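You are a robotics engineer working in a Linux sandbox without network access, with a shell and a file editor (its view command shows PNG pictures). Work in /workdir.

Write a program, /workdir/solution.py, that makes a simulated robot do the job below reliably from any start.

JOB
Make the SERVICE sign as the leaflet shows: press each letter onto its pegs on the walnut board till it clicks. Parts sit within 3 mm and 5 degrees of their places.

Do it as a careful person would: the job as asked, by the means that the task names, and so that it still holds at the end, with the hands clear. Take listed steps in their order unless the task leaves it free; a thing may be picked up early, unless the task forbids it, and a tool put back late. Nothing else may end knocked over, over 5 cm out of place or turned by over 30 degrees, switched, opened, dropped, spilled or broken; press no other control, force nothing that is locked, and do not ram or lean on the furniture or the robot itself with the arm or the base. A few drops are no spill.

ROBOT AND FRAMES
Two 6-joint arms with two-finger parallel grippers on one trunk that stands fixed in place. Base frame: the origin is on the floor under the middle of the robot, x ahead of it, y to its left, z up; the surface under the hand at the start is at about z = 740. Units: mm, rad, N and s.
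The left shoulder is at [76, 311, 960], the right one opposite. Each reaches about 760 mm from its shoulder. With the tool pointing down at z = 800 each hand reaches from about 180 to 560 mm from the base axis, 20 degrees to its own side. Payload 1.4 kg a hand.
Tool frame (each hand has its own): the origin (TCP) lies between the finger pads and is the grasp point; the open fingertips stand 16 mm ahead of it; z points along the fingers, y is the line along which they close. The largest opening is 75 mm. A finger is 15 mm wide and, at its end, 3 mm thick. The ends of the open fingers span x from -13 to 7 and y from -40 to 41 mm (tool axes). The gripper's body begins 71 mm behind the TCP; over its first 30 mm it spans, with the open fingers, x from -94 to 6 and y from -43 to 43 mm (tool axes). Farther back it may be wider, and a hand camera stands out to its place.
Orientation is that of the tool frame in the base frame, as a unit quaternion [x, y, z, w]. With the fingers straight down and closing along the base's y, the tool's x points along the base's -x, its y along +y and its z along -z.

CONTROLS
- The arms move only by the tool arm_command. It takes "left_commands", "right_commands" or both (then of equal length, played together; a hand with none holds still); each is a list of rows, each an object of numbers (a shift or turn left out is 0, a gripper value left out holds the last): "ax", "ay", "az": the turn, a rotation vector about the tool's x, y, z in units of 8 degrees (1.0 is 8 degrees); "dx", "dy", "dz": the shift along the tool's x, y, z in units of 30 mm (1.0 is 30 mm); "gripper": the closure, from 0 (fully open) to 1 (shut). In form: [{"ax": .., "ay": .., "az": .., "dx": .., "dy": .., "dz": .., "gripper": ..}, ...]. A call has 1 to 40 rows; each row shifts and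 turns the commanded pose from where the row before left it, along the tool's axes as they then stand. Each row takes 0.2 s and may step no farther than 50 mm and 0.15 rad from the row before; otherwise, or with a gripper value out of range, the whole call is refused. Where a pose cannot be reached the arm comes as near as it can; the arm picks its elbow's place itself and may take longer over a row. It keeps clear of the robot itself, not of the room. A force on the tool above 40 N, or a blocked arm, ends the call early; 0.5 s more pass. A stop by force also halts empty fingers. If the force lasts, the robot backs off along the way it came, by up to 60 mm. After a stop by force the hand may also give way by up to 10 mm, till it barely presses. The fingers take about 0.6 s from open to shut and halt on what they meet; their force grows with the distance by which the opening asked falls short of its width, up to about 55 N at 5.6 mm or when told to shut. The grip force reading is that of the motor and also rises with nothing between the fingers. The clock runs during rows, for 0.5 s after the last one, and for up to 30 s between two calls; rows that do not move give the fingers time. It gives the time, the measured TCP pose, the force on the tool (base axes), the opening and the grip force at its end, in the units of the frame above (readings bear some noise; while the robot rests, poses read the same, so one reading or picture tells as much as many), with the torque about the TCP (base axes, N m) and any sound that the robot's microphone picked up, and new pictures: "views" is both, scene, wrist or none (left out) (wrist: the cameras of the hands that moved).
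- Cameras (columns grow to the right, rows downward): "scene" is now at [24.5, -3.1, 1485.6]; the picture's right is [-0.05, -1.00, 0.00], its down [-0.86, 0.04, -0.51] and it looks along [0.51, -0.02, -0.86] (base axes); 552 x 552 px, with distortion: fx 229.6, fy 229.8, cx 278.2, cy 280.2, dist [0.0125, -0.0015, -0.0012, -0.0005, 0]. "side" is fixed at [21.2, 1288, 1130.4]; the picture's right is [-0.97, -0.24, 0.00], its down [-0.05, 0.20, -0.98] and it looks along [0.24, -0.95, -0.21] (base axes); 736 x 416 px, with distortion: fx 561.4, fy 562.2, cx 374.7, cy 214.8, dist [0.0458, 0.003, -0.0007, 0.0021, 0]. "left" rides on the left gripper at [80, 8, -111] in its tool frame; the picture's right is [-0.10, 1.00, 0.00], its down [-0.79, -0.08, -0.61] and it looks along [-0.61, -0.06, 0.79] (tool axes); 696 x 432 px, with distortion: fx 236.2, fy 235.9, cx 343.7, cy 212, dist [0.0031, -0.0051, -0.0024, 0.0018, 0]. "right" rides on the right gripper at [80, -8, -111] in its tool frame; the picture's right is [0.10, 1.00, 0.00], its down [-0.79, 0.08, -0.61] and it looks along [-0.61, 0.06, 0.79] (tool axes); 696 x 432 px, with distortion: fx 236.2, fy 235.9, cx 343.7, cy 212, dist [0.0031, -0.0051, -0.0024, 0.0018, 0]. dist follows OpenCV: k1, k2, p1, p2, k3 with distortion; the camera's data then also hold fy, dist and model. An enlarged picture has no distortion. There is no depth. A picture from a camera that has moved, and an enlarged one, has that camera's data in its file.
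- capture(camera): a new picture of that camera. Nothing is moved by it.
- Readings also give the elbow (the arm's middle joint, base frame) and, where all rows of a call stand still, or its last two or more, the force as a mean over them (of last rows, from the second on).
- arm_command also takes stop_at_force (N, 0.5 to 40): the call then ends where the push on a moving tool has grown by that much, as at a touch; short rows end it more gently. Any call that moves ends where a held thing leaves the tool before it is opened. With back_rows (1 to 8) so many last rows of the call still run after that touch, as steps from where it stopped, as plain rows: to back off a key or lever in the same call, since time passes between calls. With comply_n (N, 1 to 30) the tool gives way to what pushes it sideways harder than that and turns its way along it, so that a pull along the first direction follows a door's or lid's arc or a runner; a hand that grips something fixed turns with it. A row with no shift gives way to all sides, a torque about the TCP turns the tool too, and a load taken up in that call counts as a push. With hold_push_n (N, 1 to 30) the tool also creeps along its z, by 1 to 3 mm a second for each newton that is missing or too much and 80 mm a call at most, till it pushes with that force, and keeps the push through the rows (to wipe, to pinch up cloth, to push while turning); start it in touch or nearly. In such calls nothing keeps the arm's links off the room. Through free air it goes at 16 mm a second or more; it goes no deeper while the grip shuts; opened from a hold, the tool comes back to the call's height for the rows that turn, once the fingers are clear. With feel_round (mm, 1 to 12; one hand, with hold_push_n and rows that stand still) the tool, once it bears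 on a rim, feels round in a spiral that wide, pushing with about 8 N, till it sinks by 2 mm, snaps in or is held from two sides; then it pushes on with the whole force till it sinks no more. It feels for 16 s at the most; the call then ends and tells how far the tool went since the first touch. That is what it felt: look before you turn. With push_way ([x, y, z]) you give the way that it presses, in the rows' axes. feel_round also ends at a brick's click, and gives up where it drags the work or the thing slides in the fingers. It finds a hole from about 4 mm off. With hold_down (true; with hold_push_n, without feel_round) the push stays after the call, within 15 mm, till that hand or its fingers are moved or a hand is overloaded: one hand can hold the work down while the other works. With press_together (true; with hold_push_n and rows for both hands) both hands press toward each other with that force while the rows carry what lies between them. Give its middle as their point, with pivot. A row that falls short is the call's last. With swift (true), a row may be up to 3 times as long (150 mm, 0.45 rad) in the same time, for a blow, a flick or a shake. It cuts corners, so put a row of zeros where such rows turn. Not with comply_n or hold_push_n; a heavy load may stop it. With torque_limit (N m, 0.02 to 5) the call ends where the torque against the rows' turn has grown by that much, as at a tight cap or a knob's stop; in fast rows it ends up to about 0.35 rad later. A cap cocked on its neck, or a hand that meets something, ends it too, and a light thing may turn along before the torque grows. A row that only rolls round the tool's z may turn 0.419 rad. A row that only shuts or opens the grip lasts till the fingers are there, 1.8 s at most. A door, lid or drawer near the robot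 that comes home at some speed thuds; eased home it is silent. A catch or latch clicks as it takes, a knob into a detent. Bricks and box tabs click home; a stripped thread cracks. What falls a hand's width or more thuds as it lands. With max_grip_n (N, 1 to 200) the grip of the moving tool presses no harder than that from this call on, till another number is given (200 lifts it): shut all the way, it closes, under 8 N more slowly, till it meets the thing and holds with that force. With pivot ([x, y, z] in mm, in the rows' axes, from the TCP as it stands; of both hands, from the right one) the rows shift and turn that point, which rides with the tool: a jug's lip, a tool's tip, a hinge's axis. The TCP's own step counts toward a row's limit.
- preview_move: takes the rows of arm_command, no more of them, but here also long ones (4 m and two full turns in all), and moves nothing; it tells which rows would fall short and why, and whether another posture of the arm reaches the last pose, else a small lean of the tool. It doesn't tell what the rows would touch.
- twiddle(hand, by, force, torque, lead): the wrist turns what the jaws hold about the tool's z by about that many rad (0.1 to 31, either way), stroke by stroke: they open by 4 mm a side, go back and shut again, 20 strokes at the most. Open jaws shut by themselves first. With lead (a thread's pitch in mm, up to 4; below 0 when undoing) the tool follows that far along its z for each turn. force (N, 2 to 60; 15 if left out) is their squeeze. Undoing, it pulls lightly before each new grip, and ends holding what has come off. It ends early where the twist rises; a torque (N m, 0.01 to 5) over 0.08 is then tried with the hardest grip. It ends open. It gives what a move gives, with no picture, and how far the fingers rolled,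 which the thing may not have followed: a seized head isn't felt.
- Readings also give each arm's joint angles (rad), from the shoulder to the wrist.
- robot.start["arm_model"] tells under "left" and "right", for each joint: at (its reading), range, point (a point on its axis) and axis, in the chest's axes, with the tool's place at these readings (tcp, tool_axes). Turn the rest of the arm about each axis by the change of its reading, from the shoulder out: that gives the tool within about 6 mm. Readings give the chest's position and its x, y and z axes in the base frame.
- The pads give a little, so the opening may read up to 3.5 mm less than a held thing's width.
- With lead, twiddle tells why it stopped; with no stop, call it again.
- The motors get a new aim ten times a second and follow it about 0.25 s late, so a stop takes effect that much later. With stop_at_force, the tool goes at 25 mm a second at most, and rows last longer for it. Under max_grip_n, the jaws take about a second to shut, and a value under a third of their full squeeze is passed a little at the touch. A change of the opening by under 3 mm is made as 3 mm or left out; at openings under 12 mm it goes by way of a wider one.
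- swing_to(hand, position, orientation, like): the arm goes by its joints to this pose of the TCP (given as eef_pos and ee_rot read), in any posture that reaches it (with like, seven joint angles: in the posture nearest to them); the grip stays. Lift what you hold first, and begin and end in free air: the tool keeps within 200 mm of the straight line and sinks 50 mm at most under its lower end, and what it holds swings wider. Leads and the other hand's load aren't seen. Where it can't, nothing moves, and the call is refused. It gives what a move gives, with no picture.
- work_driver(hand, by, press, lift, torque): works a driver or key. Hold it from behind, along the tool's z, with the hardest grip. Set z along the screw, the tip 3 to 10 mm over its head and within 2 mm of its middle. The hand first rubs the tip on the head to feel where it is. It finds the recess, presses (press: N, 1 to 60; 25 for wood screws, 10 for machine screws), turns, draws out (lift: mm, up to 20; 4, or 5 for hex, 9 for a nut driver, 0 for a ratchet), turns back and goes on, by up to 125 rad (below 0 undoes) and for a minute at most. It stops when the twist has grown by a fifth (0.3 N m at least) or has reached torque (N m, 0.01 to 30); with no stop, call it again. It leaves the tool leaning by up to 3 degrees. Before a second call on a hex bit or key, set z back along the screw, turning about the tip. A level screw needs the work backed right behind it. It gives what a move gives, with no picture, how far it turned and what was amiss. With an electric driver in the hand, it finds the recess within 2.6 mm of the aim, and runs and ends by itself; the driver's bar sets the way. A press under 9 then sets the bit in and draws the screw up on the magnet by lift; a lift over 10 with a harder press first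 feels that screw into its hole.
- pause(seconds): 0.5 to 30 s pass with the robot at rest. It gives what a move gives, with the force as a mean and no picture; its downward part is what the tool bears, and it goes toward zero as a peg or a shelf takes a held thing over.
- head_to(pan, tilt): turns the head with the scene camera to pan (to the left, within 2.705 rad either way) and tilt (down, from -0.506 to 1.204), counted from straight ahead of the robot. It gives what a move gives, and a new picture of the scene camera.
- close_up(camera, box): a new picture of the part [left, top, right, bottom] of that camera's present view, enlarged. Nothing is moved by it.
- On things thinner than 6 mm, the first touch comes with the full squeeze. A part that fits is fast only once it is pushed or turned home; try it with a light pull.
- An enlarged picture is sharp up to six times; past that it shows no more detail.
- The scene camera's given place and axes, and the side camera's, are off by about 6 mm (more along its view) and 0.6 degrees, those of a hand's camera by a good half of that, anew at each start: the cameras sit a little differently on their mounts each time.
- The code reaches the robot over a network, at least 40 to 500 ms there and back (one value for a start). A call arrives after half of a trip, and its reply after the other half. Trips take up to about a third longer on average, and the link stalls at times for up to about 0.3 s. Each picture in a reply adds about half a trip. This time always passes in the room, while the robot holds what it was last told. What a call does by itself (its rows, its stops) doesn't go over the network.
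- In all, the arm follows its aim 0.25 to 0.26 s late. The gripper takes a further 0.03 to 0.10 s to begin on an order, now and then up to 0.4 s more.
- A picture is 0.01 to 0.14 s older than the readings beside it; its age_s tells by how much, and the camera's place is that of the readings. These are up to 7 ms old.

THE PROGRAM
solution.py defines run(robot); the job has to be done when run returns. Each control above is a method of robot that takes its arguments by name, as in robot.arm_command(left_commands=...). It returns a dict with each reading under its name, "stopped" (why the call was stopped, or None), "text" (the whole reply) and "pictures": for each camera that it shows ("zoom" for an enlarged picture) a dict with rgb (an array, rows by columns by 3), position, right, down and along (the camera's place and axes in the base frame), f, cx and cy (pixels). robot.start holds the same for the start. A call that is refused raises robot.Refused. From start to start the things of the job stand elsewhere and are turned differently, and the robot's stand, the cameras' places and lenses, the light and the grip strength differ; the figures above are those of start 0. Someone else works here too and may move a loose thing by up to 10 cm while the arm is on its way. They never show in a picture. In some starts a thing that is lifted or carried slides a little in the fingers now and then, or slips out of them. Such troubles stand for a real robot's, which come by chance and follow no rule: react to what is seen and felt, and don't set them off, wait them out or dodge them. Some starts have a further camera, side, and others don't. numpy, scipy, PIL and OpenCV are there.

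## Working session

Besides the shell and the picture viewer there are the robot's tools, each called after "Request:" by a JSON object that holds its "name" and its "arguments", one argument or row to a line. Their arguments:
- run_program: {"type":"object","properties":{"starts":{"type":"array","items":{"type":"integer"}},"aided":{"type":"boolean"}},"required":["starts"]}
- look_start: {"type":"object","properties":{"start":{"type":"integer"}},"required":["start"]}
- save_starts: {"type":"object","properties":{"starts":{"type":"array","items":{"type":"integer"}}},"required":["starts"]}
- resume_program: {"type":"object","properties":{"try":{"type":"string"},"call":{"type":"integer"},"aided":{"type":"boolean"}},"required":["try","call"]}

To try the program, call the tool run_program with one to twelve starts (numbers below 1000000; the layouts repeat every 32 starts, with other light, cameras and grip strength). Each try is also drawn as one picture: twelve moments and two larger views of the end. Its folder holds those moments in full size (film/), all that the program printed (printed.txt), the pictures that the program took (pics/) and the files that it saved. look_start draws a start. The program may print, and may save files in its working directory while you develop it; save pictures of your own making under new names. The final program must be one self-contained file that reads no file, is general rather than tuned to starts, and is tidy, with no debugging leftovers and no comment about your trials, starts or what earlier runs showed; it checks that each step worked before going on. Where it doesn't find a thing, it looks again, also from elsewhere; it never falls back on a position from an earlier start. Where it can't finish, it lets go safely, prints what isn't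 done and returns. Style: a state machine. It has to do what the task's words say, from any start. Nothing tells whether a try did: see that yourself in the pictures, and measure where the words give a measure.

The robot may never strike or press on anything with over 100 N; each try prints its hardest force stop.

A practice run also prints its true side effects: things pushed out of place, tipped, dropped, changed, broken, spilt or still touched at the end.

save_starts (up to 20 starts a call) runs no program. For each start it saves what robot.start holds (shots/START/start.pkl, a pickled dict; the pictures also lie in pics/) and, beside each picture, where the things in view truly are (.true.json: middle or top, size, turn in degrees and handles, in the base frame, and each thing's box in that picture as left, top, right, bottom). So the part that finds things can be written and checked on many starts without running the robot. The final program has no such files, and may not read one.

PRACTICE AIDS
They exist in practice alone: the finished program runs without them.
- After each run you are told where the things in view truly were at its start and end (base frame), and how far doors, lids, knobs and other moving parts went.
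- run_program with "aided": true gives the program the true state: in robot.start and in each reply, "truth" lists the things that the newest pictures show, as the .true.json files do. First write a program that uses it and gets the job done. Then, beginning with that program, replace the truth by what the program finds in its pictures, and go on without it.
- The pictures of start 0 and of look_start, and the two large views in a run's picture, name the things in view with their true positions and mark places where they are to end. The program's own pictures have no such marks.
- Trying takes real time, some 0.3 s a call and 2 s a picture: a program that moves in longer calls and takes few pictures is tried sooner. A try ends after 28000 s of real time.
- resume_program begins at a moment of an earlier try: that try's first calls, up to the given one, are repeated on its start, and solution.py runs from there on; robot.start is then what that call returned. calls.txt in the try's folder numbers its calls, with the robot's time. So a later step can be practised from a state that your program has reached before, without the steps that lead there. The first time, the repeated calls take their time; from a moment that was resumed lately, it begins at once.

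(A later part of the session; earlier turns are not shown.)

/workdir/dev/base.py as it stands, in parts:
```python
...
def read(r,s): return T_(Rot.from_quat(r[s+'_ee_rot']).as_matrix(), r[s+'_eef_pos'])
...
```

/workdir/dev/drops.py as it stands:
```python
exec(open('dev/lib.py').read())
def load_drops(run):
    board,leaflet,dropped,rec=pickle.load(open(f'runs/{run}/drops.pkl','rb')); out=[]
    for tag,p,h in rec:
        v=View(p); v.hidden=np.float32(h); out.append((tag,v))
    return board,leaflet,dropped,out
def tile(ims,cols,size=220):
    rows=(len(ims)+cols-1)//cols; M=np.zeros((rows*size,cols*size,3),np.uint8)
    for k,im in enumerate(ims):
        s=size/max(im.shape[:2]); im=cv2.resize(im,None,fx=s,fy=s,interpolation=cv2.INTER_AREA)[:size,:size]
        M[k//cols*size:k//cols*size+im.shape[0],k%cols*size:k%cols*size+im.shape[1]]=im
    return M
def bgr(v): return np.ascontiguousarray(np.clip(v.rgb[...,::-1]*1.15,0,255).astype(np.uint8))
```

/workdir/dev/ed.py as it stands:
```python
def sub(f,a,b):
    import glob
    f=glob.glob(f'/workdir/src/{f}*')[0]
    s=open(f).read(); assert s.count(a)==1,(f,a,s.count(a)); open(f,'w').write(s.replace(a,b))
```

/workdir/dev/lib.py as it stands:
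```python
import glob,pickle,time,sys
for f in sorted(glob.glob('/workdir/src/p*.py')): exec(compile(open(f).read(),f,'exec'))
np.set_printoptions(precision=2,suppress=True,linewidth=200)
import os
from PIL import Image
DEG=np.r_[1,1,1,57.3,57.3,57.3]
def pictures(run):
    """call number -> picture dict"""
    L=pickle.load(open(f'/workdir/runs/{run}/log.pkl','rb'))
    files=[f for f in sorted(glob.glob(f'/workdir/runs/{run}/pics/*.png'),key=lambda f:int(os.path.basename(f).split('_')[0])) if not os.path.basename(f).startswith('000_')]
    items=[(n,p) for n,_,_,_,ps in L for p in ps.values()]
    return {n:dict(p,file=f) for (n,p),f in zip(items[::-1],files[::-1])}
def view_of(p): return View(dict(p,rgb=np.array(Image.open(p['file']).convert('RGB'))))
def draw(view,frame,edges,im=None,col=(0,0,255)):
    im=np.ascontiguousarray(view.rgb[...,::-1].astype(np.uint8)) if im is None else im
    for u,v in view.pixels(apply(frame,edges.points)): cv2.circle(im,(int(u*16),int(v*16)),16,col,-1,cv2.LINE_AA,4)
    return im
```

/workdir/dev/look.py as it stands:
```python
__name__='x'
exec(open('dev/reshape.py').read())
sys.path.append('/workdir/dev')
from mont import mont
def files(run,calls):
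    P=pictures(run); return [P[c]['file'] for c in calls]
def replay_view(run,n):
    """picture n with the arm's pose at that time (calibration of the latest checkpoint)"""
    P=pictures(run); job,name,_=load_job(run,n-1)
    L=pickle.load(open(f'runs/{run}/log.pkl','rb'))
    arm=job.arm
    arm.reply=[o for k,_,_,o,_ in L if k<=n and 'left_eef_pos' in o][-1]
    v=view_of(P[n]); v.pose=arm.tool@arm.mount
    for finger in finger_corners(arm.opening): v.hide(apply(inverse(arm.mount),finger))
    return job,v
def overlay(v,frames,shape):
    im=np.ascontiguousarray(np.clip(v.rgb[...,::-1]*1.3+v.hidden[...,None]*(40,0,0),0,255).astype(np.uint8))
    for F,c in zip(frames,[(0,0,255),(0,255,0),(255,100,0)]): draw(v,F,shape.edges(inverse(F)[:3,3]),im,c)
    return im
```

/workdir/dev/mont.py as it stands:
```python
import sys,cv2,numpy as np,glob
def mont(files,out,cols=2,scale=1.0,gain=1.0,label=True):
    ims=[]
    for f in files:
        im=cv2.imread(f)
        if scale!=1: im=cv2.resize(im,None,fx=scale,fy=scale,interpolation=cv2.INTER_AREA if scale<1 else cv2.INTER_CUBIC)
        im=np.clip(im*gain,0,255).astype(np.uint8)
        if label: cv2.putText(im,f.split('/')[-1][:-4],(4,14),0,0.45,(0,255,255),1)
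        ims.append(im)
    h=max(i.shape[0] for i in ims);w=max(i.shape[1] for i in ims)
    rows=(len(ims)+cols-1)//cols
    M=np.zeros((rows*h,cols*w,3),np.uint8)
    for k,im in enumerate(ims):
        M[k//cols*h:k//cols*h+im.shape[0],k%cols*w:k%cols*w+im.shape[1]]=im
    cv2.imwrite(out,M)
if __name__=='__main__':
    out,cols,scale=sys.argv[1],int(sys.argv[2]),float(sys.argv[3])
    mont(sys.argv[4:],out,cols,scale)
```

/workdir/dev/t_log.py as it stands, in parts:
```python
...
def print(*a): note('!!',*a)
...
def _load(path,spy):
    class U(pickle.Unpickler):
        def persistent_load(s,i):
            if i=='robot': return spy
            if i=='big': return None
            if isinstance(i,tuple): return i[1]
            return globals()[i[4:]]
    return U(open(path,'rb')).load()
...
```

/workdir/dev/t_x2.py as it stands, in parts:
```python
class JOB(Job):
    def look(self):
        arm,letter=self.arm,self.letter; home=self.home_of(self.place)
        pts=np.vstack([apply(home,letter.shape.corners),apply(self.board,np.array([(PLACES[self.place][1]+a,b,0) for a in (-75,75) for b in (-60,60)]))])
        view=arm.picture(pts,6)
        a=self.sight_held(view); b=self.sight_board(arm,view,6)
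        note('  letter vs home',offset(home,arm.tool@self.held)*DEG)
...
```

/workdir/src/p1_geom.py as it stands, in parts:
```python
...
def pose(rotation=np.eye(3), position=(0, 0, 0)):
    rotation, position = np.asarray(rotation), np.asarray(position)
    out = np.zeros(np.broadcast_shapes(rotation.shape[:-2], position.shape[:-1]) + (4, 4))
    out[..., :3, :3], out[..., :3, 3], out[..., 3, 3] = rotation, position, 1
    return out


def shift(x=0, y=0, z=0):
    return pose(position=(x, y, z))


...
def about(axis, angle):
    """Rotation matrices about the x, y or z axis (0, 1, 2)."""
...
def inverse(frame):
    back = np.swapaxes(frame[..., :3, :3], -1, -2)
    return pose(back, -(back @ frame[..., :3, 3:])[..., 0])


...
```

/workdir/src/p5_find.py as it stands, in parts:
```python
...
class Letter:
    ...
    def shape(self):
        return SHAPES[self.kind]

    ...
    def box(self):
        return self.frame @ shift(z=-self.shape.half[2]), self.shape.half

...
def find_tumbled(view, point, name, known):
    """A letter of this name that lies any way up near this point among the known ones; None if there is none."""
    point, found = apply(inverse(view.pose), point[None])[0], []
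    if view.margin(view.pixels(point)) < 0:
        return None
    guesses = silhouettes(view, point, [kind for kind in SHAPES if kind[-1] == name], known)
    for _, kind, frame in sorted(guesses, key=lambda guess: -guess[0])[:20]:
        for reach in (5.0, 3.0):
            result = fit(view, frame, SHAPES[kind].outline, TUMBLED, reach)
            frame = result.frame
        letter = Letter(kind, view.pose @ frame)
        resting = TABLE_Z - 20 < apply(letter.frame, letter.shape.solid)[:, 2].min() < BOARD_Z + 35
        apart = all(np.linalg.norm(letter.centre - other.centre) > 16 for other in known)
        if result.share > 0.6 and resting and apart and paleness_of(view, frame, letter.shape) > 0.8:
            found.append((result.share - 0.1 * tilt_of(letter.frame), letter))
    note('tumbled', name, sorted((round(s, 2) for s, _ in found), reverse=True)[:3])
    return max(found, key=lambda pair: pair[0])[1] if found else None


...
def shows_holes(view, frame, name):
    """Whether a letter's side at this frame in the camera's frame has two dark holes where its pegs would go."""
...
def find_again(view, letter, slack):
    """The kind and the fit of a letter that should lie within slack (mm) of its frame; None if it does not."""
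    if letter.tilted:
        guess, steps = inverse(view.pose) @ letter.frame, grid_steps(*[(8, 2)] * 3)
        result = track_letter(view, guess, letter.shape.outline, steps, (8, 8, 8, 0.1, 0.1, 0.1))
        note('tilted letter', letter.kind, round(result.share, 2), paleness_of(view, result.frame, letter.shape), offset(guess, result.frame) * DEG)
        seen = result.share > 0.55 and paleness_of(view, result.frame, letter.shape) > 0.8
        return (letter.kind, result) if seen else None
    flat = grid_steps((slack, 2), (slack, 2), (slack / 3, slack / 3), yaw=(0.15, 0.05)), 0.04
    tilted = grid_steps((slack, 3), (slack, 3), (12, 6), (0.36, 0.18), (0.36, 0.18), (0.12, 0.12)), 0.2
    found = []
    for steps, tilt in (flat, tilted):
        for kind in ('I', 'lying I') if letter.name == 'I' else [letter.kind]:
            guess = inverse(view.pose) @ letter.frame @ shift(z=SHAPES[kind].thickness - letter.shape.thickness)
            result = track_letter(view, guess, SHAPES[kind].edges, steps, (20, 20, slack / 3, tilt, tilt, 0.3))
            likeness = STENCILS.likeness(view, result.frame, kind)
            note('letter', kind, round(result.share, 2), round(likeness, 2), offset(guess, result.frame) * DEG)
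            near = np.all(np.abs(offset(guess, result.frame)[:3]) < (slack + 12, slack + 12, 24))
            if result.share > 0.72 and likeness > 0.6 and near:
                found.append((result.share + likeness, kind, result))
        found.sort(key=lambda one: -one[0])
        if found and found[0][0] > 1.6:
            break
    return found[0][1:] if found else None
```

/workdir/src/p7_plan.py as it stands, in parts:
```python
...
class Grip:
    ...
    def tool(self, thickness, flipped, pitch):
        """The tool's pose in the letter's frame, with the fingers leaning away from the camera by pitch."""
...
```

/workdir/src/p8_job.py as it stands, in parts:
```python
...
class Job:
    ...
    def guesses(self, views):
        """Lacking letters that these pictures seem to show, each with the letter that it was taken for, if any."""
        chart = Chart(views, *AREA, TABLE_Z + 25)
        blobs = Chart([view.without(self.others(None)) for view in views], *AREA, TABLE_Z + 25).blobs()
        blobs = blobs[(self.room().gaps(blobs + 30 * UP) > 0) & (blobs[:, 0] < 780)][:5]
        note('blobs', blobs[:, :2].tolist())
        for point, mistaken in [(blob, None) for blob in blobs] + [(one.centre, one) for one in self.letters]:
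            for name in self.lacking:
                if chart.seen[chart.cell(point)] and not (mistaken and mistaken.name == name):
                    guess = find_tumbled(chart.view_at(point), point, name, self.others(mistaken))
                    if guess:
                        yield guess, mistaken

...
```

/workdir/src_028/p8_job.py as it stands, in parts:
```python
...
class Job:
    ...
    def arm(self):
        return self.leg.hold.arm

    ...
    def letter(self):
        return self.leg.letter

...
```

```bash
cd /workdir; cat > /tmp/e6.py <<'E'
exec(open('/workdir/dev/ed.py').read())
sub('p5','if result.share > 0.6 and resting','if result.share > 0.74 and resting')
sub('p5','seen = result.share > 0.55 and','seen = result.share > 0.68 and')
sub('p8','not (mistaken and mistaken.name == name)',"not (mistaken and name in (mistaken.name, 'I'))")
E
python3 /tmp/e6.py; python3 /tmp/a.py | sed 's/np.float64//g' > /tmp/a.out &
cat > /tmp/c.py <<'E'
exec(open('dev/lib.py').read()); exec(open('dev/look.py').read())
LOG=[]
def note(*a): LOG.append(a)
res={}
for d in sorted(glob.glob('runs/03[678]_start*')):
    run=d.split('/')[-1]; P=pictures(run); L=pickle.load(open(f'{d}/log.pkl','rb'))
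    old={int(m.group(1)):np.array(m.group(2).split(),float) for m in re.finditer(r'\[(\d+) \d+s\] holes \[(.*)\]',open(d+'/notes.txt').read())}
    for f in glob.glob(d+'/ck_*_grasp.pkl'):
        job,_,n=_load(f,None); k=max(c for c in P if c<=n); arm=job.arm; letter=job.letter
        arm.reply=[o for c,_,_,o,_ in L if c<=k and 'left_eef_pos' in o][-1]
        v=view_of(P[k]); v.pose=arm.tool@arm.mount
        if letter.kind=='lying I':
            if k not in old: continue
            seen=inverse(v.pose)@letter.box[0]
            near=seen@pose(about(1,np.sign(inverse(seen)[0,3])*np.pi/2))@shift(z=letter.shape.half[0])
            shows_holes(v,near,'I'); o=old[k]; key=('side',o[:2].mean()<0.8*o[2:].mean())
        else:
            shows_holes(v,inverse(v.pose)@letter.frame,letter.name); key=(letter.name,letter.face_down)
        res.setdefault(key,[]).append(np.sort(LOG[-1][2])[:2].mean())
for k,v in res.items(): print(k,len(v),np.percentile(v,[0,10,50,90,100]))
E
python3 /tmp/c.py; wait; cat /tmp/a.out
```

```text
('R', False) 39 [0.98 0.99 1.   1.   1.  ]
('C', False) 48 [0.98 0.99 1.   1.   1.01]
('E', False) 90 [0.98 0.99 0.99 1.   1.  ]
('V', False) 34 [0.99 1.   1.   1.01 1.01]
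('I', np.False_) 44 [0.99 1.   1.   1.01 1.02]
('S', False) 31 [0.99 0.99 1.   1.01 1.01]
('side', np.False_) 22 [0.99 0.99 1.   1.01 1.01]
('side', np.True_) 13 [0.6  0.66 0.74 0.77 0.79]
1 flat [('C', [356.0, 604.0]), ('S', [304.0, 104.0]), ('lying I', [296.0, -117.0]), ('L', [571.0, 34.0]), ('lying I', [550.0, -141.0]), ('F', [423.0, -489.0]), ('E', [326.0, -207.0])] lacking ['E', 'R', 'V'] dropped [('S', [280.0, 60.0]), ('E', [432.0, 31.0]), ('R', [513.0, -120.0]), ('V', [513.0, -361.0]), ('C', [550.0, 390.0])]
    V [ 521. -362.  760.] [0.42 0.01 0.91] None [(0.94), (0.94), (0.94)] 7s
        hand V [ 516. -362.  762.] [0.44 0.01 0.9 ] [(0.89), (0.89), (0.89)] down False [1.01 0.99] 33
        hand V [ 516. -361.  763.] [ 0.43 -0.    0.9 ] [(0.9), (0.89), (0.89)] down False [1.01 1.  ] 28
    E [434.  36. 769.] [-0.02  0.01  1.  ] None [(0.94), (0.94), (0.94)] 18s
        hand E [433.  36. 772.] [0. 0. 1.] [(0.93), (0.93), (0.93)] down False [1.   1.   0.99 1.  ] 25
        hand E [431.  34. 772.] [0.01 0.   1.  ] [(0.93), (0.93), (0.93)] down False [0.99 1.   1.   1.  ] 27
    R [ 528. -134.  762.] [ 0.99 -0.1   0.02] lying I [(0.77), (0.77), (0.77)] 31s
        hand back of R [ 527. -132.  762.] [-0.99  0.11  0.  ] [(0.76), (0.76), (0.76)] down True None 55
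        hand back of R [ 527. -132.  762.] [-1.    0.1   0.01] [(0.79), (0.79), (0.79)] down True None 64
   blobs [[518.0, -354.0], [150.0, 640.0], [150.0, -620.0], [438.0, -412.0], [436.0, 50.0]] left [] 34s
2 flat [('lying I', [714.0, 223.0]), ('R', [527.0, -453.0]), ('L', [573.0, 179.0]), ('F', [416.0, -342.0]), ('E', [398.0, -429.0])] lacking ['S', 'E', 'V', 'C'] dropped [('S', [250.0, -150.0]), ('E', [363.0, 54.0]), ('R', [550.0, -420.0]), ('V', [280.0, -420.0]), ('C', [520.0, 390.0])]
    V [ 275. -430.  772.] [-0.48  0.88 -0.01] None [(0.75), (0.75), (0.75)] 12s
        hand V [ 273. -429.  771.] [ 0.47 -0.88  0.  ] [(0.82), (0.82), (0.82)] down False [0.89 0.95] 83
        hand V [ 273. -430.  772.] [ 0.48 -0.88  0.01] [(0.83), (0.83), (0.83)] down True [0.75 0.7 ] 79
    E [345.  83. 759.] [ 0.96 -0.27  0.01] None [(0.77), (0.77), (0.77)] 18s
        hand E [343.  81. 760.] [ 0.96 -0.27  0.  ] [(0.78), (0.78), (0.78)] down True [0.99 1.01 1.02 1.  ] 102
        hand E [343.  81. 760.] [-0.96  0.27  0.  ] [(0.69), (0.69), (0.69)] down True [1.05 1.32 0.97 1.  ] 98
    back of S [709. 222. 753.] [ 0.39 -0.92  0.07] lying I [(0.8), (0.78), (0.77)] 24s
        hand none
        hand none
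   blobs [[434.0, 226.0], [432.0, -266.0], [278.0, -436.0], [344.0, 86.0], [492.0, -104.0]] left ['I', 'C'] 28s
3 flat [('L', [625.0, 227.0]), ('back of R', [348.0, 395.0]), ('lying I', [585.0, 55.0]), ('C', [583.0, -42.0]), ('V', [547.0, -379.0]), ('F', [471.0, -295.0]), ('E', [622.0, -199.0])] lacking ['S', 'E'] dropped [('S', [416.0, 226.0]), ('E', [340.0, -180.0]), ('R', [340.0, 360.0]), ('V', [550.0, -420.0]), ('C', [561.0, -44.0])]
    S [411. 230. 760.] [-0.54  0.    0.84] None [(0.88), (0.88), (0.88)] 2s
        hand S [407. 231. 761.] [-0.52 -0.01  0.85] [(0.92), (0.92), (0.92)] down False None 16
        hand S [411. 232. 759.] [-0.54 -0.    0.84] [(0.85), (0.85), (0.85)] down False None 50
    E [ 506. -162.  769.] [-0.    0.01  1.  ] None [(0.8), (0.8), (0.8)] 8s
        hand E [ 504. -162.  768.] [-0. -0.  1.] [(0.97), (0.97)] down False [1.   1.   1.   0.99] 55
        hand E [ 505. -161.  770.] [0.   0.01 1.  ] [(0.9), (0.9), (0.9)] down False [1.   1.   0.99 1.  ] 57
   blobs [[410.0, 230.0], [486.0, 272.0], [512.0, -164.0], [548.0, 26.0], [548.0, 154.0]] left [] 10s
5 flat [('lying I', [556.0, 198.0]), ('S', [256.0, -218.0]), ('L', [623.0, 81.0]), ('E', [614.0, -276.0]), ('F', [470.0, -441.0])] lacking ['E', 'R', 'V', 'C'] dropped [('S', [340.0, -210.0]), ('E', [419.0, -49.0]), ('R', [250.0, -420.0]), ('V', [562.0, -174.0]), ('C', [520.0, 300.0])]
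    V [ 579. -176.  751.] [0.45 0.13 0.89] None [(0.95), (0.95), (0.95)] 4s
        hand V [ 576. -171.  756.] [0.45 0.12 0.88] [(0.92), (0.92), (0.91)] down False [1.   0.99] 67
        hand V [ 576. -172.  756.] [0.45 0.12 0.88] [(0.91), (0.91), (0.91)] down False [1.   0.99] 68
    E [406. -47. 758.] [-0.41 -0.    0.91] None [(0.93), (0.93), (0.93)] 14s
        hand E [405. -45. 759.] [-0.51 -0.02  0.86] [(0.92), (0.92), (0.92)] down False [1.   0.99 0.99 1.  ] 8
        hand E [404. -48. 760.] [-0.52 -0.01  0.86] [(0.84), (0.84), (0.84)] down False [1.02 1.   1.02 0.99] 35
    back of R [389. -59. 764.] [0.9  0.03 0.44] None [(0.64)] 18s
        hand none
        hand none
   blobs [[566.0, -178.0], [484.0, 128.0], [484.0, -362.0], [398.0, -48.0], [256.0, -428.0]] left ['C'] 24s
8 flat [('lying I', [302.0, -39.0]), ('L', [583.0, 71.0]), ('V', [559.0, -271.0]), ('F', [431.0, -451.0]), ('back of R', [668.0, -124.0]), ('E', [274.0, 94.0])] lacking ['S', 'E', 'C'] dropped [('S', [379.0, -105.0]), ('E', [310.0, -240.0]), ('V', [522.0, -281.0]), ('C', [520.0, 210.0])]
    S [ 370. -100.  765.] [-0.43  0.16  0.89] None [(0.92), (0.92), (0.92)] 8s
        hand S [370. -98. 763.] [-0.41 -0.    0.91] [(0.9), (0.9), (0.9)] down False None 28
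        hand S [369. -98. 764.] [-0.41 -0.    0.91] [(0.91), (0.91), (0.91)] down False None 35
    E [ 318. -247.  767.] [0.27 0.96 0.  ] None [(0.71), (0.71), (0.71)] 14s
        hand E [ 315. -244.  777.] [0.27 0.96 0.  ] [(0.71), (0.71), (0.71)] down True [0.99 1.   0.97 1.01] 131
        hand E [ 314. -245.  777.] [-0.27 -0.96  0.  ] [(0.7), (0.7), (0.7)] down False [1.   0.68 0.52 1.  ] 118
   blobs [[444.0, 118.0], [446.0, -374.0], [382.0, -102.0], [322.0, -250.0], [630.0, 490.0]] left ['C'] 22s
```

```bash
cd /workdir; ls; ls src dev runs | head -120; wc -l src/*
```

```text
__pycache__
ba0.pkl
d0
data0.pkl
dev
fits0.pkl
pics
runs
shapeV.pkl
shape_out.pkl
shots
solution.py
src
src_023
src_028
src_032
src_038
start0
view
dev:
aims.py
base.py
board_ba.py
board_ba2.py
build.sh
drops.py
ed.py
feas.py
finger_fit.py
fric.py
fric2.py
gn.py
h2.py
jl.py
jlog.py
kin.py
leads.py
lib.py
look.py
mont.py
offline.py
presses.py
probe.py
probe2.py
regress.py
reshape.py
reshape2.py
reshape3.py
rshow.py
sag.py
shape_ba.py
shape_ba2.py
shapes0.py
show.sh
solution_024.py
stiff.py
summ.py
surp.py
surveys.pkl
sysid.py
t_drag.py
t_drop.py
t_log.py
t_pop.py
t_survey.py
t_x1.py
t_x2.py
t_x3.py
t_x4.py
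t_x5.py
t_y1.py
t_y2.py
t_z1.py
test_plan.py
test_press.py
test_survey.py
tumb.py
vis0.py

runs:
003_start1
004_start2
005_start2
006_start0
007_start0
008_start0
009_start0
010_start0
011_start1
011_start10
011_start13
011_start14
011_start22
011_start3
011_start4
011_start9
012_start0
012_start1
012_start10
012_start11
012_start2
012_start3
012_start4
012_start5
012_start6
012_start7
012_start8
012_start9
013_start9
014_start9
015_start9
016_start9
017_start4
017_start9
018_start4
018_start9
019_start4
019_start9
020_start44
020_start45
020_start46
020_start47
020_start48
020_start49
020_start50
020_start51
020_start52
020_start53
021_start54
021_start55
021_start56
021_start57
021_start58
021_start59
021_start60
021_start61
021_start62
021_start63
022_start4
   111 src/p1_geom.py
   154 src/p2_parts.py
    48 src/p3_kin.py
   162 src/p4_view.py
   387 src/p5_find.py
   236 src/p6_arm.py
   378 src/p7_plan.py
   597 src/p8_job.py
  2073 total
```

```bash
cd /workdir; cat src/p1* src/p2* src/p3*
```

```text
"""Make the SERVICE sign: press the seven letters onto their pegs, from left to right.

The head camera maps the table. Each letter is then measured with a hand camera, gripped, carried
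over its pegs, lined up with the board in one picture, pressed home and inspected. A letter that
no arm can take straight to its place is set down in between; one that lies on its side is
turned over first. Lengths are in mm and angles in rad, unless they pass through radians().
"""
from collections import Counter
from copy import copy
from dataclasses import dataclass, replace
from functools import cached_property
from itertools import islice, product

import cv2
import numpy as np
from numpy import radians
from scipy.ndimage import gaussian_filter1d
from scipy.spatial.transform import Rotation

TABLE_Z = 740.0
UP = np.array([0.0, 0.0, 1.0])
DOWN = np.diag([-1.0, 1.0, -1.0])  # a tool that points down, with its camera towards the robot
SIDES = {'left': 1, 'right': -1}


class Setback(Exception):
    """A step did not work out as it should."""


# ---------------------------------------------------------------- rigid motions

def pose(rotation=np.eye(3), position=(0, 0, 0)):
    rotation, position = np.asarray(rotation), np.asarray(position)
    out = np.zeros(np.broadcast_shapes(rotation.shape[:-2], position.shape[:-1]) + (4, 4))
    out[..., :3, :3], out[..., :3, 3], out[..., 3, 3] = rotation, position, 1
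    return out


def shift(x=0, y=0, z=0):
    return pose(position=(x, y, z))


def raised(frame, height, way=UP):
    return shift(*way * height / way[2]) @ frame


def about(axis, angle):
    """Rotation matrices about the x, y or z axis (0, 1, 2)."""
    i, j = (axis + 1) % 3, (axis + 2) % 3
    out = np.zeros(np.shape(angle) + (3, 3))
    out[..., axis, axis] = 1
    out[..., i, i] = out[..., j, j] = np.cos(angle)
    out[..., j, i], out[..., i, j] = np.sin(angle), -np.sin(angle)
    return out


def turn(vector):
    return cv2.Rodrigues(np.asarray(vector, float))[0]


def turn_vector(rotation):
    return Rotation.from_matrix(rotation).as_rotvec()


def inverse(frame):
    back = np.swapaxes(frame[..., :3, :3], -1, -2)
    return pose(back, -(back @ frame[..., :3, 3:])[..., 0])


def apply(frame, points):
    return points @ np.swapaxes(frame[..., :3, :3], -1, -2) + frame[..., None, :3, 3]


def nudge(frame, step):
    """The frame moved by a shift and a turn, both in its own axes."""
    return frame @ pose(turn(step[3:]), step[:3])


def offset(frame, other):
    """The step for which nudge(frame, step) is the other frame."""
    between = inverse(frame) @ other
    return np.r_[between[:3, 3], turn_vector(between[:3, :3])]


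def distance(frame, other):
    step = offset(frame, other)
    return np.linalg.norm(step[:3]), np.linalg.norm(step[3:])


def yaw_of(frame):
    return np.arctan2(frame[1, 0] - frame[0, 1], frame[0, 0] + frame[1, 1])


def tilt_of(frame):
    return np.arccos(np.clip(frame[2, 2], -1, 1))


def level(frame, height):
    return pose(about(2, yaw_of(frame)), (frame[0, 3], frame[1, 3], height))


def unit(vectors):
    return vectors / np.maximum(np.linalg.norm(vectors, axis=-1, keepdims=True), 1e-9)


def lattice(xs, ys):
    """Points of the plane z = 0, in rows of equal y."""
    x, y = np.meshgrid(xs, ys)
    return np.stack([x, y, np.zeros_like(x)], -1)


# ---------------------------------------------------------------- the parts

def arc(centre, radii, first, last, facets):
    angles = radians(np.linspace(first, last, facets + 1))
    return np.c_[np.cos(angles), np.sin(angles)] * radii + centre


def stroke(middle, width=14):
    """Outline of a pen stroke along a middle line."""
    steps = unit(np.diff(middle, axis=0))
    along = unit(np.vstack([steps[0], steps[:-1] + steps[1:], steps[-1]]))
    side = np.c_[along[:, 1], -along[:, 0]] * width / 2
    return np.vstack([middle + side, (middle - side)[::-1]])


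def edge_samples(ring, spacing):
    """Points, tangents and outward normals along an anticlockwise ring."""
    points, tangents = [], []
    ring = np.c_[ring, np.zeros(len(ring))]
    for a, b in zip(ring, np.roll(ring, -1, 0)):
        length = np.linalg.norm(b - a)
        count = max(1, int(length / spacing))
        points.append(a + np.outer((np.arange(count) + 0.5) / count, b - a))
        tangents.append(np.tile((b - a) / length, (count, 1)))
    points, tangents = np.vstack(points), np.vstack(tangents)
    return points, tangents, np.cross(tangents, UP)


BRIGHT, WALNUT, BRASS, DARK, ANY = range(5)  # the channels of a picture; ANY is a change of light or colour


@dataclass
class Edges:
    """Points on a thing's edges; across each, one picture channel falls from inside to outside."""
    points: np.ndarray
    tangents: np.ndarray
    normals: np.ndarray
    channels: np.ndarray

    @staticmethod
    def of(points, tangents, normals, channel):
        return Edges(points, tangents, normals, np.full(len(points), channel))

    @staticmethod
    def join(parts):
        return Edges(*(np.concatenate(field) for field in zip(*(vars(p).values() for p in parts))))

    def __getitem__(self, keep):
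        return Edges(*(field[keep] for field in vars(self).values()))

    def moved(self, frame):
        back = frame[:3, :3].T
        return Edges(apply(frame, self.points), self.tangents @ back, self.normals @ back, self.channels)

    def falls(self, drops):
        """Each point's own channel out of these drops of all channels across the points."""
        change = np.maximum(np.abs(drops[..., [BRIGHT]]), np.abs(drops[..., [WALNUT]]))
        return np.concatenate([drops, change], -1)[np.arange(len(drops)), ..., self.channels]


class Shape:
    """A letter as a prism. Its frame is in the middle of its face, x along the text, z out of the face."""
    CELL, HALF = 0.25, 64

    def __init__(self, rings, thickness=19.0):
        rings = [np.array(ring, float) for ring in rings]
        self.thickness = thickness
        self.half = np.r_[np.abs(rings[0]).max(0), thickness / 2]
        self.rim = Edges.join([Edges.of(*edge_samples(ring, 2.5), BRIGHT) for ring in rings])
        self.corners = (np.array(list(np.ndindex(3, 3, 2))) - 1) * self.half * (1, 1, 2)
        self.mask = np.zeros((int(2 * self.HALF / self.CELL) + 1,) * 2, np.uint8)
        cv2.fillPoly(self.mask, [np.int32((ring + self.HALF) / self.CELL * 16) for ring in rings], 1, shift=4)
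        rim, depths = self.rim, np.outer(np.arange(7) + 0.5, UP) * thickness / 7
        grid = lattice(np.arange(-30, 31, 2.5), np.arange(-35, 36, 2.5))
        self.solid = np.vstack([grid[self.covers(grid)] - depth for depth in depths])
        wires = [(rim.points, rim.tangents, rim.normals, UP),
                 (rim.points - thickness * UP, rim.tangents, rim.normals, -UP)]
        for ring in (np.c_[ring, np.zeros(len(ring))] for ring in rings):
            walls = np.cross(unit(np.roll(ring, -1, 0) - ring), UP)
            wires += [(ring - depth, UP, walls, np.roll(walls, 1, 0)) for depth in depths]
        self.wires = np.hstack([np.broadcast_arrays(*wire) for wire in wires])  # points, tangents and two normals

    def covers(self, points):
        cell = np.clip(np.rint((points[..., :2] + self.HALF) / self.CELL).astype(int), 0, len(self.mask) - 1)
        return self.mask[cell[..., 1], cell[..., 0]] > 0

    def hides(self, points, eye):
        """Whether the prism stands between these points and the eye, all in its frame."""
        passes = points + np.arange(1.5, 80, 2)[:, None, None] * unit(eye - points)
        return (self.covers(passes) & (np.abs(passes[..., 2] + self.half[2]) < self.half[2])).any(0)

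    def edges(self, eye):
        """The rim of the face and the foot of the walls that the eye sees; not those of a mere sliver of wall."""
        foot = self.rim.moved(shift(z=-self.thickness))
        facing = (unit(eye - foot.points) * foot.normals).sum(1)
        foot, rim = foot[facing > 0.11], self.rim[np.abs(facing - 0.06) > 0.05]
        return Edges.join([rim, foot[~self.hides(foot.points + 0.4 * foot.normals, eye)]])

    def outline(self, eye):
        """All edges that the eye sees, from whatever side, with no guess at which way the light falls."""
        points, tangents, *normals = self.wires
        facing, outward = (unit(eye - points) * normals).sum(-1), unit(sum(normals))
        sharp = (facing.min(0) > 0.15) & ((normals[0] * normals[1]).sum(1) < 0.8)
        shown = ((facing.prod(0) < 0) | sharp) & ~self.hides(points + 0.5 * outward, eye)
        return Edges.of(points, tangents, outward, ANY)[shown]


S_HALF = arc((0, 14.5), (17, 14.5), 20, 270, 14)
C_HALF = arc((0, 12), (17.5, 17), 15, 180, 8)
S_RINGS = [stroke(np.vstack([S_HALF, -S_HALF[-2::-1]]))]
R_RINGS = [[(-24.5, -36), (-10.5, -36), (-10.5, -10), (-3.7, -10), (9, -36), (24.5, -36), (10.9, -8), (20, 1.5),
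            (22.9, 13), (20, 24.5), (12, 33), (1.5, 36), (-24.5, 36)],
           [(-10.5, 4), (-10.5, 22), *arc((-0.3, 13), (8.7, 9), 90, -90, 6)]]
SHAPES = {
    'S': Shape(S_RINGS),
    'E': Shape([[(-22, -36), (22, -36), (22, -22), (-8, -22), (-8, -7), (18, -7), (18, 7), (-8, 7), (-8, 22),
                 (22, 22), (22, 36), (-22, 36)]]),
    'R': Shape(R_RINGS),
    'V': Shape([[(-8.5, -36), (8.5, -36), (27, 36), (12.5, 36), (0, -11.5), (-12.5, 36), (-27, 36)]]),
    'I': Shape([[(-7, -36), (7, -36), (7, 36), (-7, 36)]]),
    'C': Shape([stroke(np.vstack([C_HALF, C_HALF[::-1] * (1, -1)]))]),
    'F': Shape([[(-22, -36), (-8, -36), (-8, -7), (18, -7), (18, 7), (-8, 7), (-8, 22), (22, 22), (22, 36),
                 (-22, 36)]]),
    'L': Shape([[(-21, -36), (21, -36), (21, -22), (-7, -22), (-7, 36), (-21, 36)]]),
    'lying I': Shape([[(-9.5, -36), (9.5, -36), (9.5, 36), (-9.5, 36)]], 14.0),
    'back of S': Shape([np.array(ring)[::-1] * (-1, 1) for ring in S_RINGS]),
    'back of R': Shape([np.array(ring)[::-1] * (-1, 1) for ring in R_RINGS]),
}
SYMMETRIC = ('S', 'I')  # these look and fit the same after half a turn

# The board's frame is in the middle of its top, x along the text. Each place: letter, its middle, its pegs.
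BOARD_HALF = np.array([234.7, 59.75, 10.35])
BOARD_Z = TABLE_Z + 2 * BOARD_HALF[2]
SEAT_HEIGHT = 20.3  # of the face of a letter that is home; one that only rests on its pegs is CATCH higher
CATCH = 1.2
PLACES = [
    ('S', -177.3, [(-177.3, 29), (-177.3, -29)]),
    ('E', -114.2, [(-129.2, 29), (-102.2, -29)]),
    ('R', -50.75, [(-68.25, 27), (-68.25, -26)]),
    ('V', 17.55, [(0.3, 26), (34.8, 26)]),
    ('I', 68.5, [(68.5, 20), (68.5, -20)]),
    ('C', 117.0, [(99.5, 0), (117.0, -29)]),
    ('E', 179.15, [(164.15, 29), (191.15, -29)]),
]
WORD = [place[0] for place in PLACES]
PEG_HEIGHT = 8.0
PEG_RINGS = np.array([(2.4, 6.15), (1.7, 7.4)])  # radius and height at the foot and the top of a peg's cap
BOARD_BOXES = [((0, 0, -BOARD_HALF[2]), BOARD_HALF),  # middles and half sizes: the board, its clamps, its pegs
               *(((end * (BOARD_HALF[0] + 12), 0, 0), (24, 22, 9)) for end in (-1, 1)),
               *(((x, y, 0), (2.4, 2.4, PEG_HEIGHT)) for place in PLACES for x, y in place[2])]
LEAFLET_HALF, LEAFLET_LEAN = np.array([30.0, 215.0, 155.0]), radians(30)
STAND = (shift(42, 0, 826), np.array([127.0, 444.0, 35.0]))  # the robot's own base plate


# ---------------------------------------------------------------- arm geometry

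class Kinematics:
    """Six joints: base yaw, shoulder, elbow, wrist pitch, wrist yaw and roll. All calls take arrays of poses."""

    def __init__(self, start, side):
        model = start['arm_model'][side]
        points = np.array(model['point']) + start['chest position']
        at, ranges, mirror = np.array(model['at']), np.array(model['range']), -SIDES[side]
        self.base = np.r_[points[0, :2], points[1, 2]]
        self.shoulder = np.linalg.norm(points[1] - self.base)
        upper, fore = points[3] - points[1], points[4] - points[3]
        self.upper, self.fore = np.linalg.norm(upper), np.linalg.norm(fore)
        self.crook = at[3] - np.arccos(upper @ fore / self.upper / self.fore)
        axis = unit(np.array(model['axis'][5]))
        wrist = points[5] + axis * ((points[4] - points[5]) @ axis)
        self.link = np.linalg.norm(wrist - points[4])
        self.tool = np.array(model['tool_axes']) @ (np.array(model['tcp']) + start['chest position'] - wrist)
        self.limits = np.sort([mirror * ranges[0], ranges[1], ranges[3], ranges[4], ranges[5] - np.pi / 2, ranges[6]])

    def chain(self, q):
        """Elbow, wrist pitch joint, and the frame of the link after it."""
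        swing = about(2, q[..., 0])
        link = swing @ about(1, q[..., 1:4].sum(-1))
        elbow = self.base + self.shoulder * swing[..., 0] + self.upper * (swing @ about(1, q[..., 1]))[..., 2]
        joint = elbow + self.fore * (swing @ about(1, q[..., 1] + q[..., 2] - self.crook))[..., 2]
        return elbow, joint, pose(link, joint + self.link * link[..., 2])

    def forward(self, q):
        return self.chain(q)[2] @ pose(about(0, q[..., 4]) @ about(2, q[..., 5])) @ shift(*self.tool)

    def joints(self, tool):
        """Joint angles for tool poses, and how far the wrist stays inside the arm's full stretch."""
        wrist = tool[..., :3, 3] - tool[..., :3, :3] @ self.tool - self.base
        yaw = np.arctan2(wrist[..., 1], wrist[..., 0])
        local = about(2, -yaw) @ tool[..., :3, :3]
        pitch = np.arctan2(local[..., 0, 2], local[..., 2, 2]) % (2 * np.pi)
        out = np.hypot(wrist[..., 0], wrist[..., 1]) - self.shoulder - self.link * np.sin(pitch)
        up = wrist[..., 2] - self.link * np.cos(pitch)
        span = np.hypot(out, up)
        bend = np.arccos(np.clip((span ** 2 - self.upper ** 2 - self.fore ** 2) / (2 * self.upper * self.fore), -1, 1))
        shoulder = np.arctan2(out, up) - np.arctan2(self.fore * np.sin(bend), self.upper + self.fore * np.cos(bend))
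        elbow = bend + self.crook
        q = np.stack([yaw, shoulder, elbow, pitch - shoulder - elbow, -np.arcsin(np.clip(local[..., 1, 2], -1, 1)),
                      np.arctan2(local[..., 1, 0], local[..., 1, 1])], -1)
        return q, self.upper + self.fore - span
```

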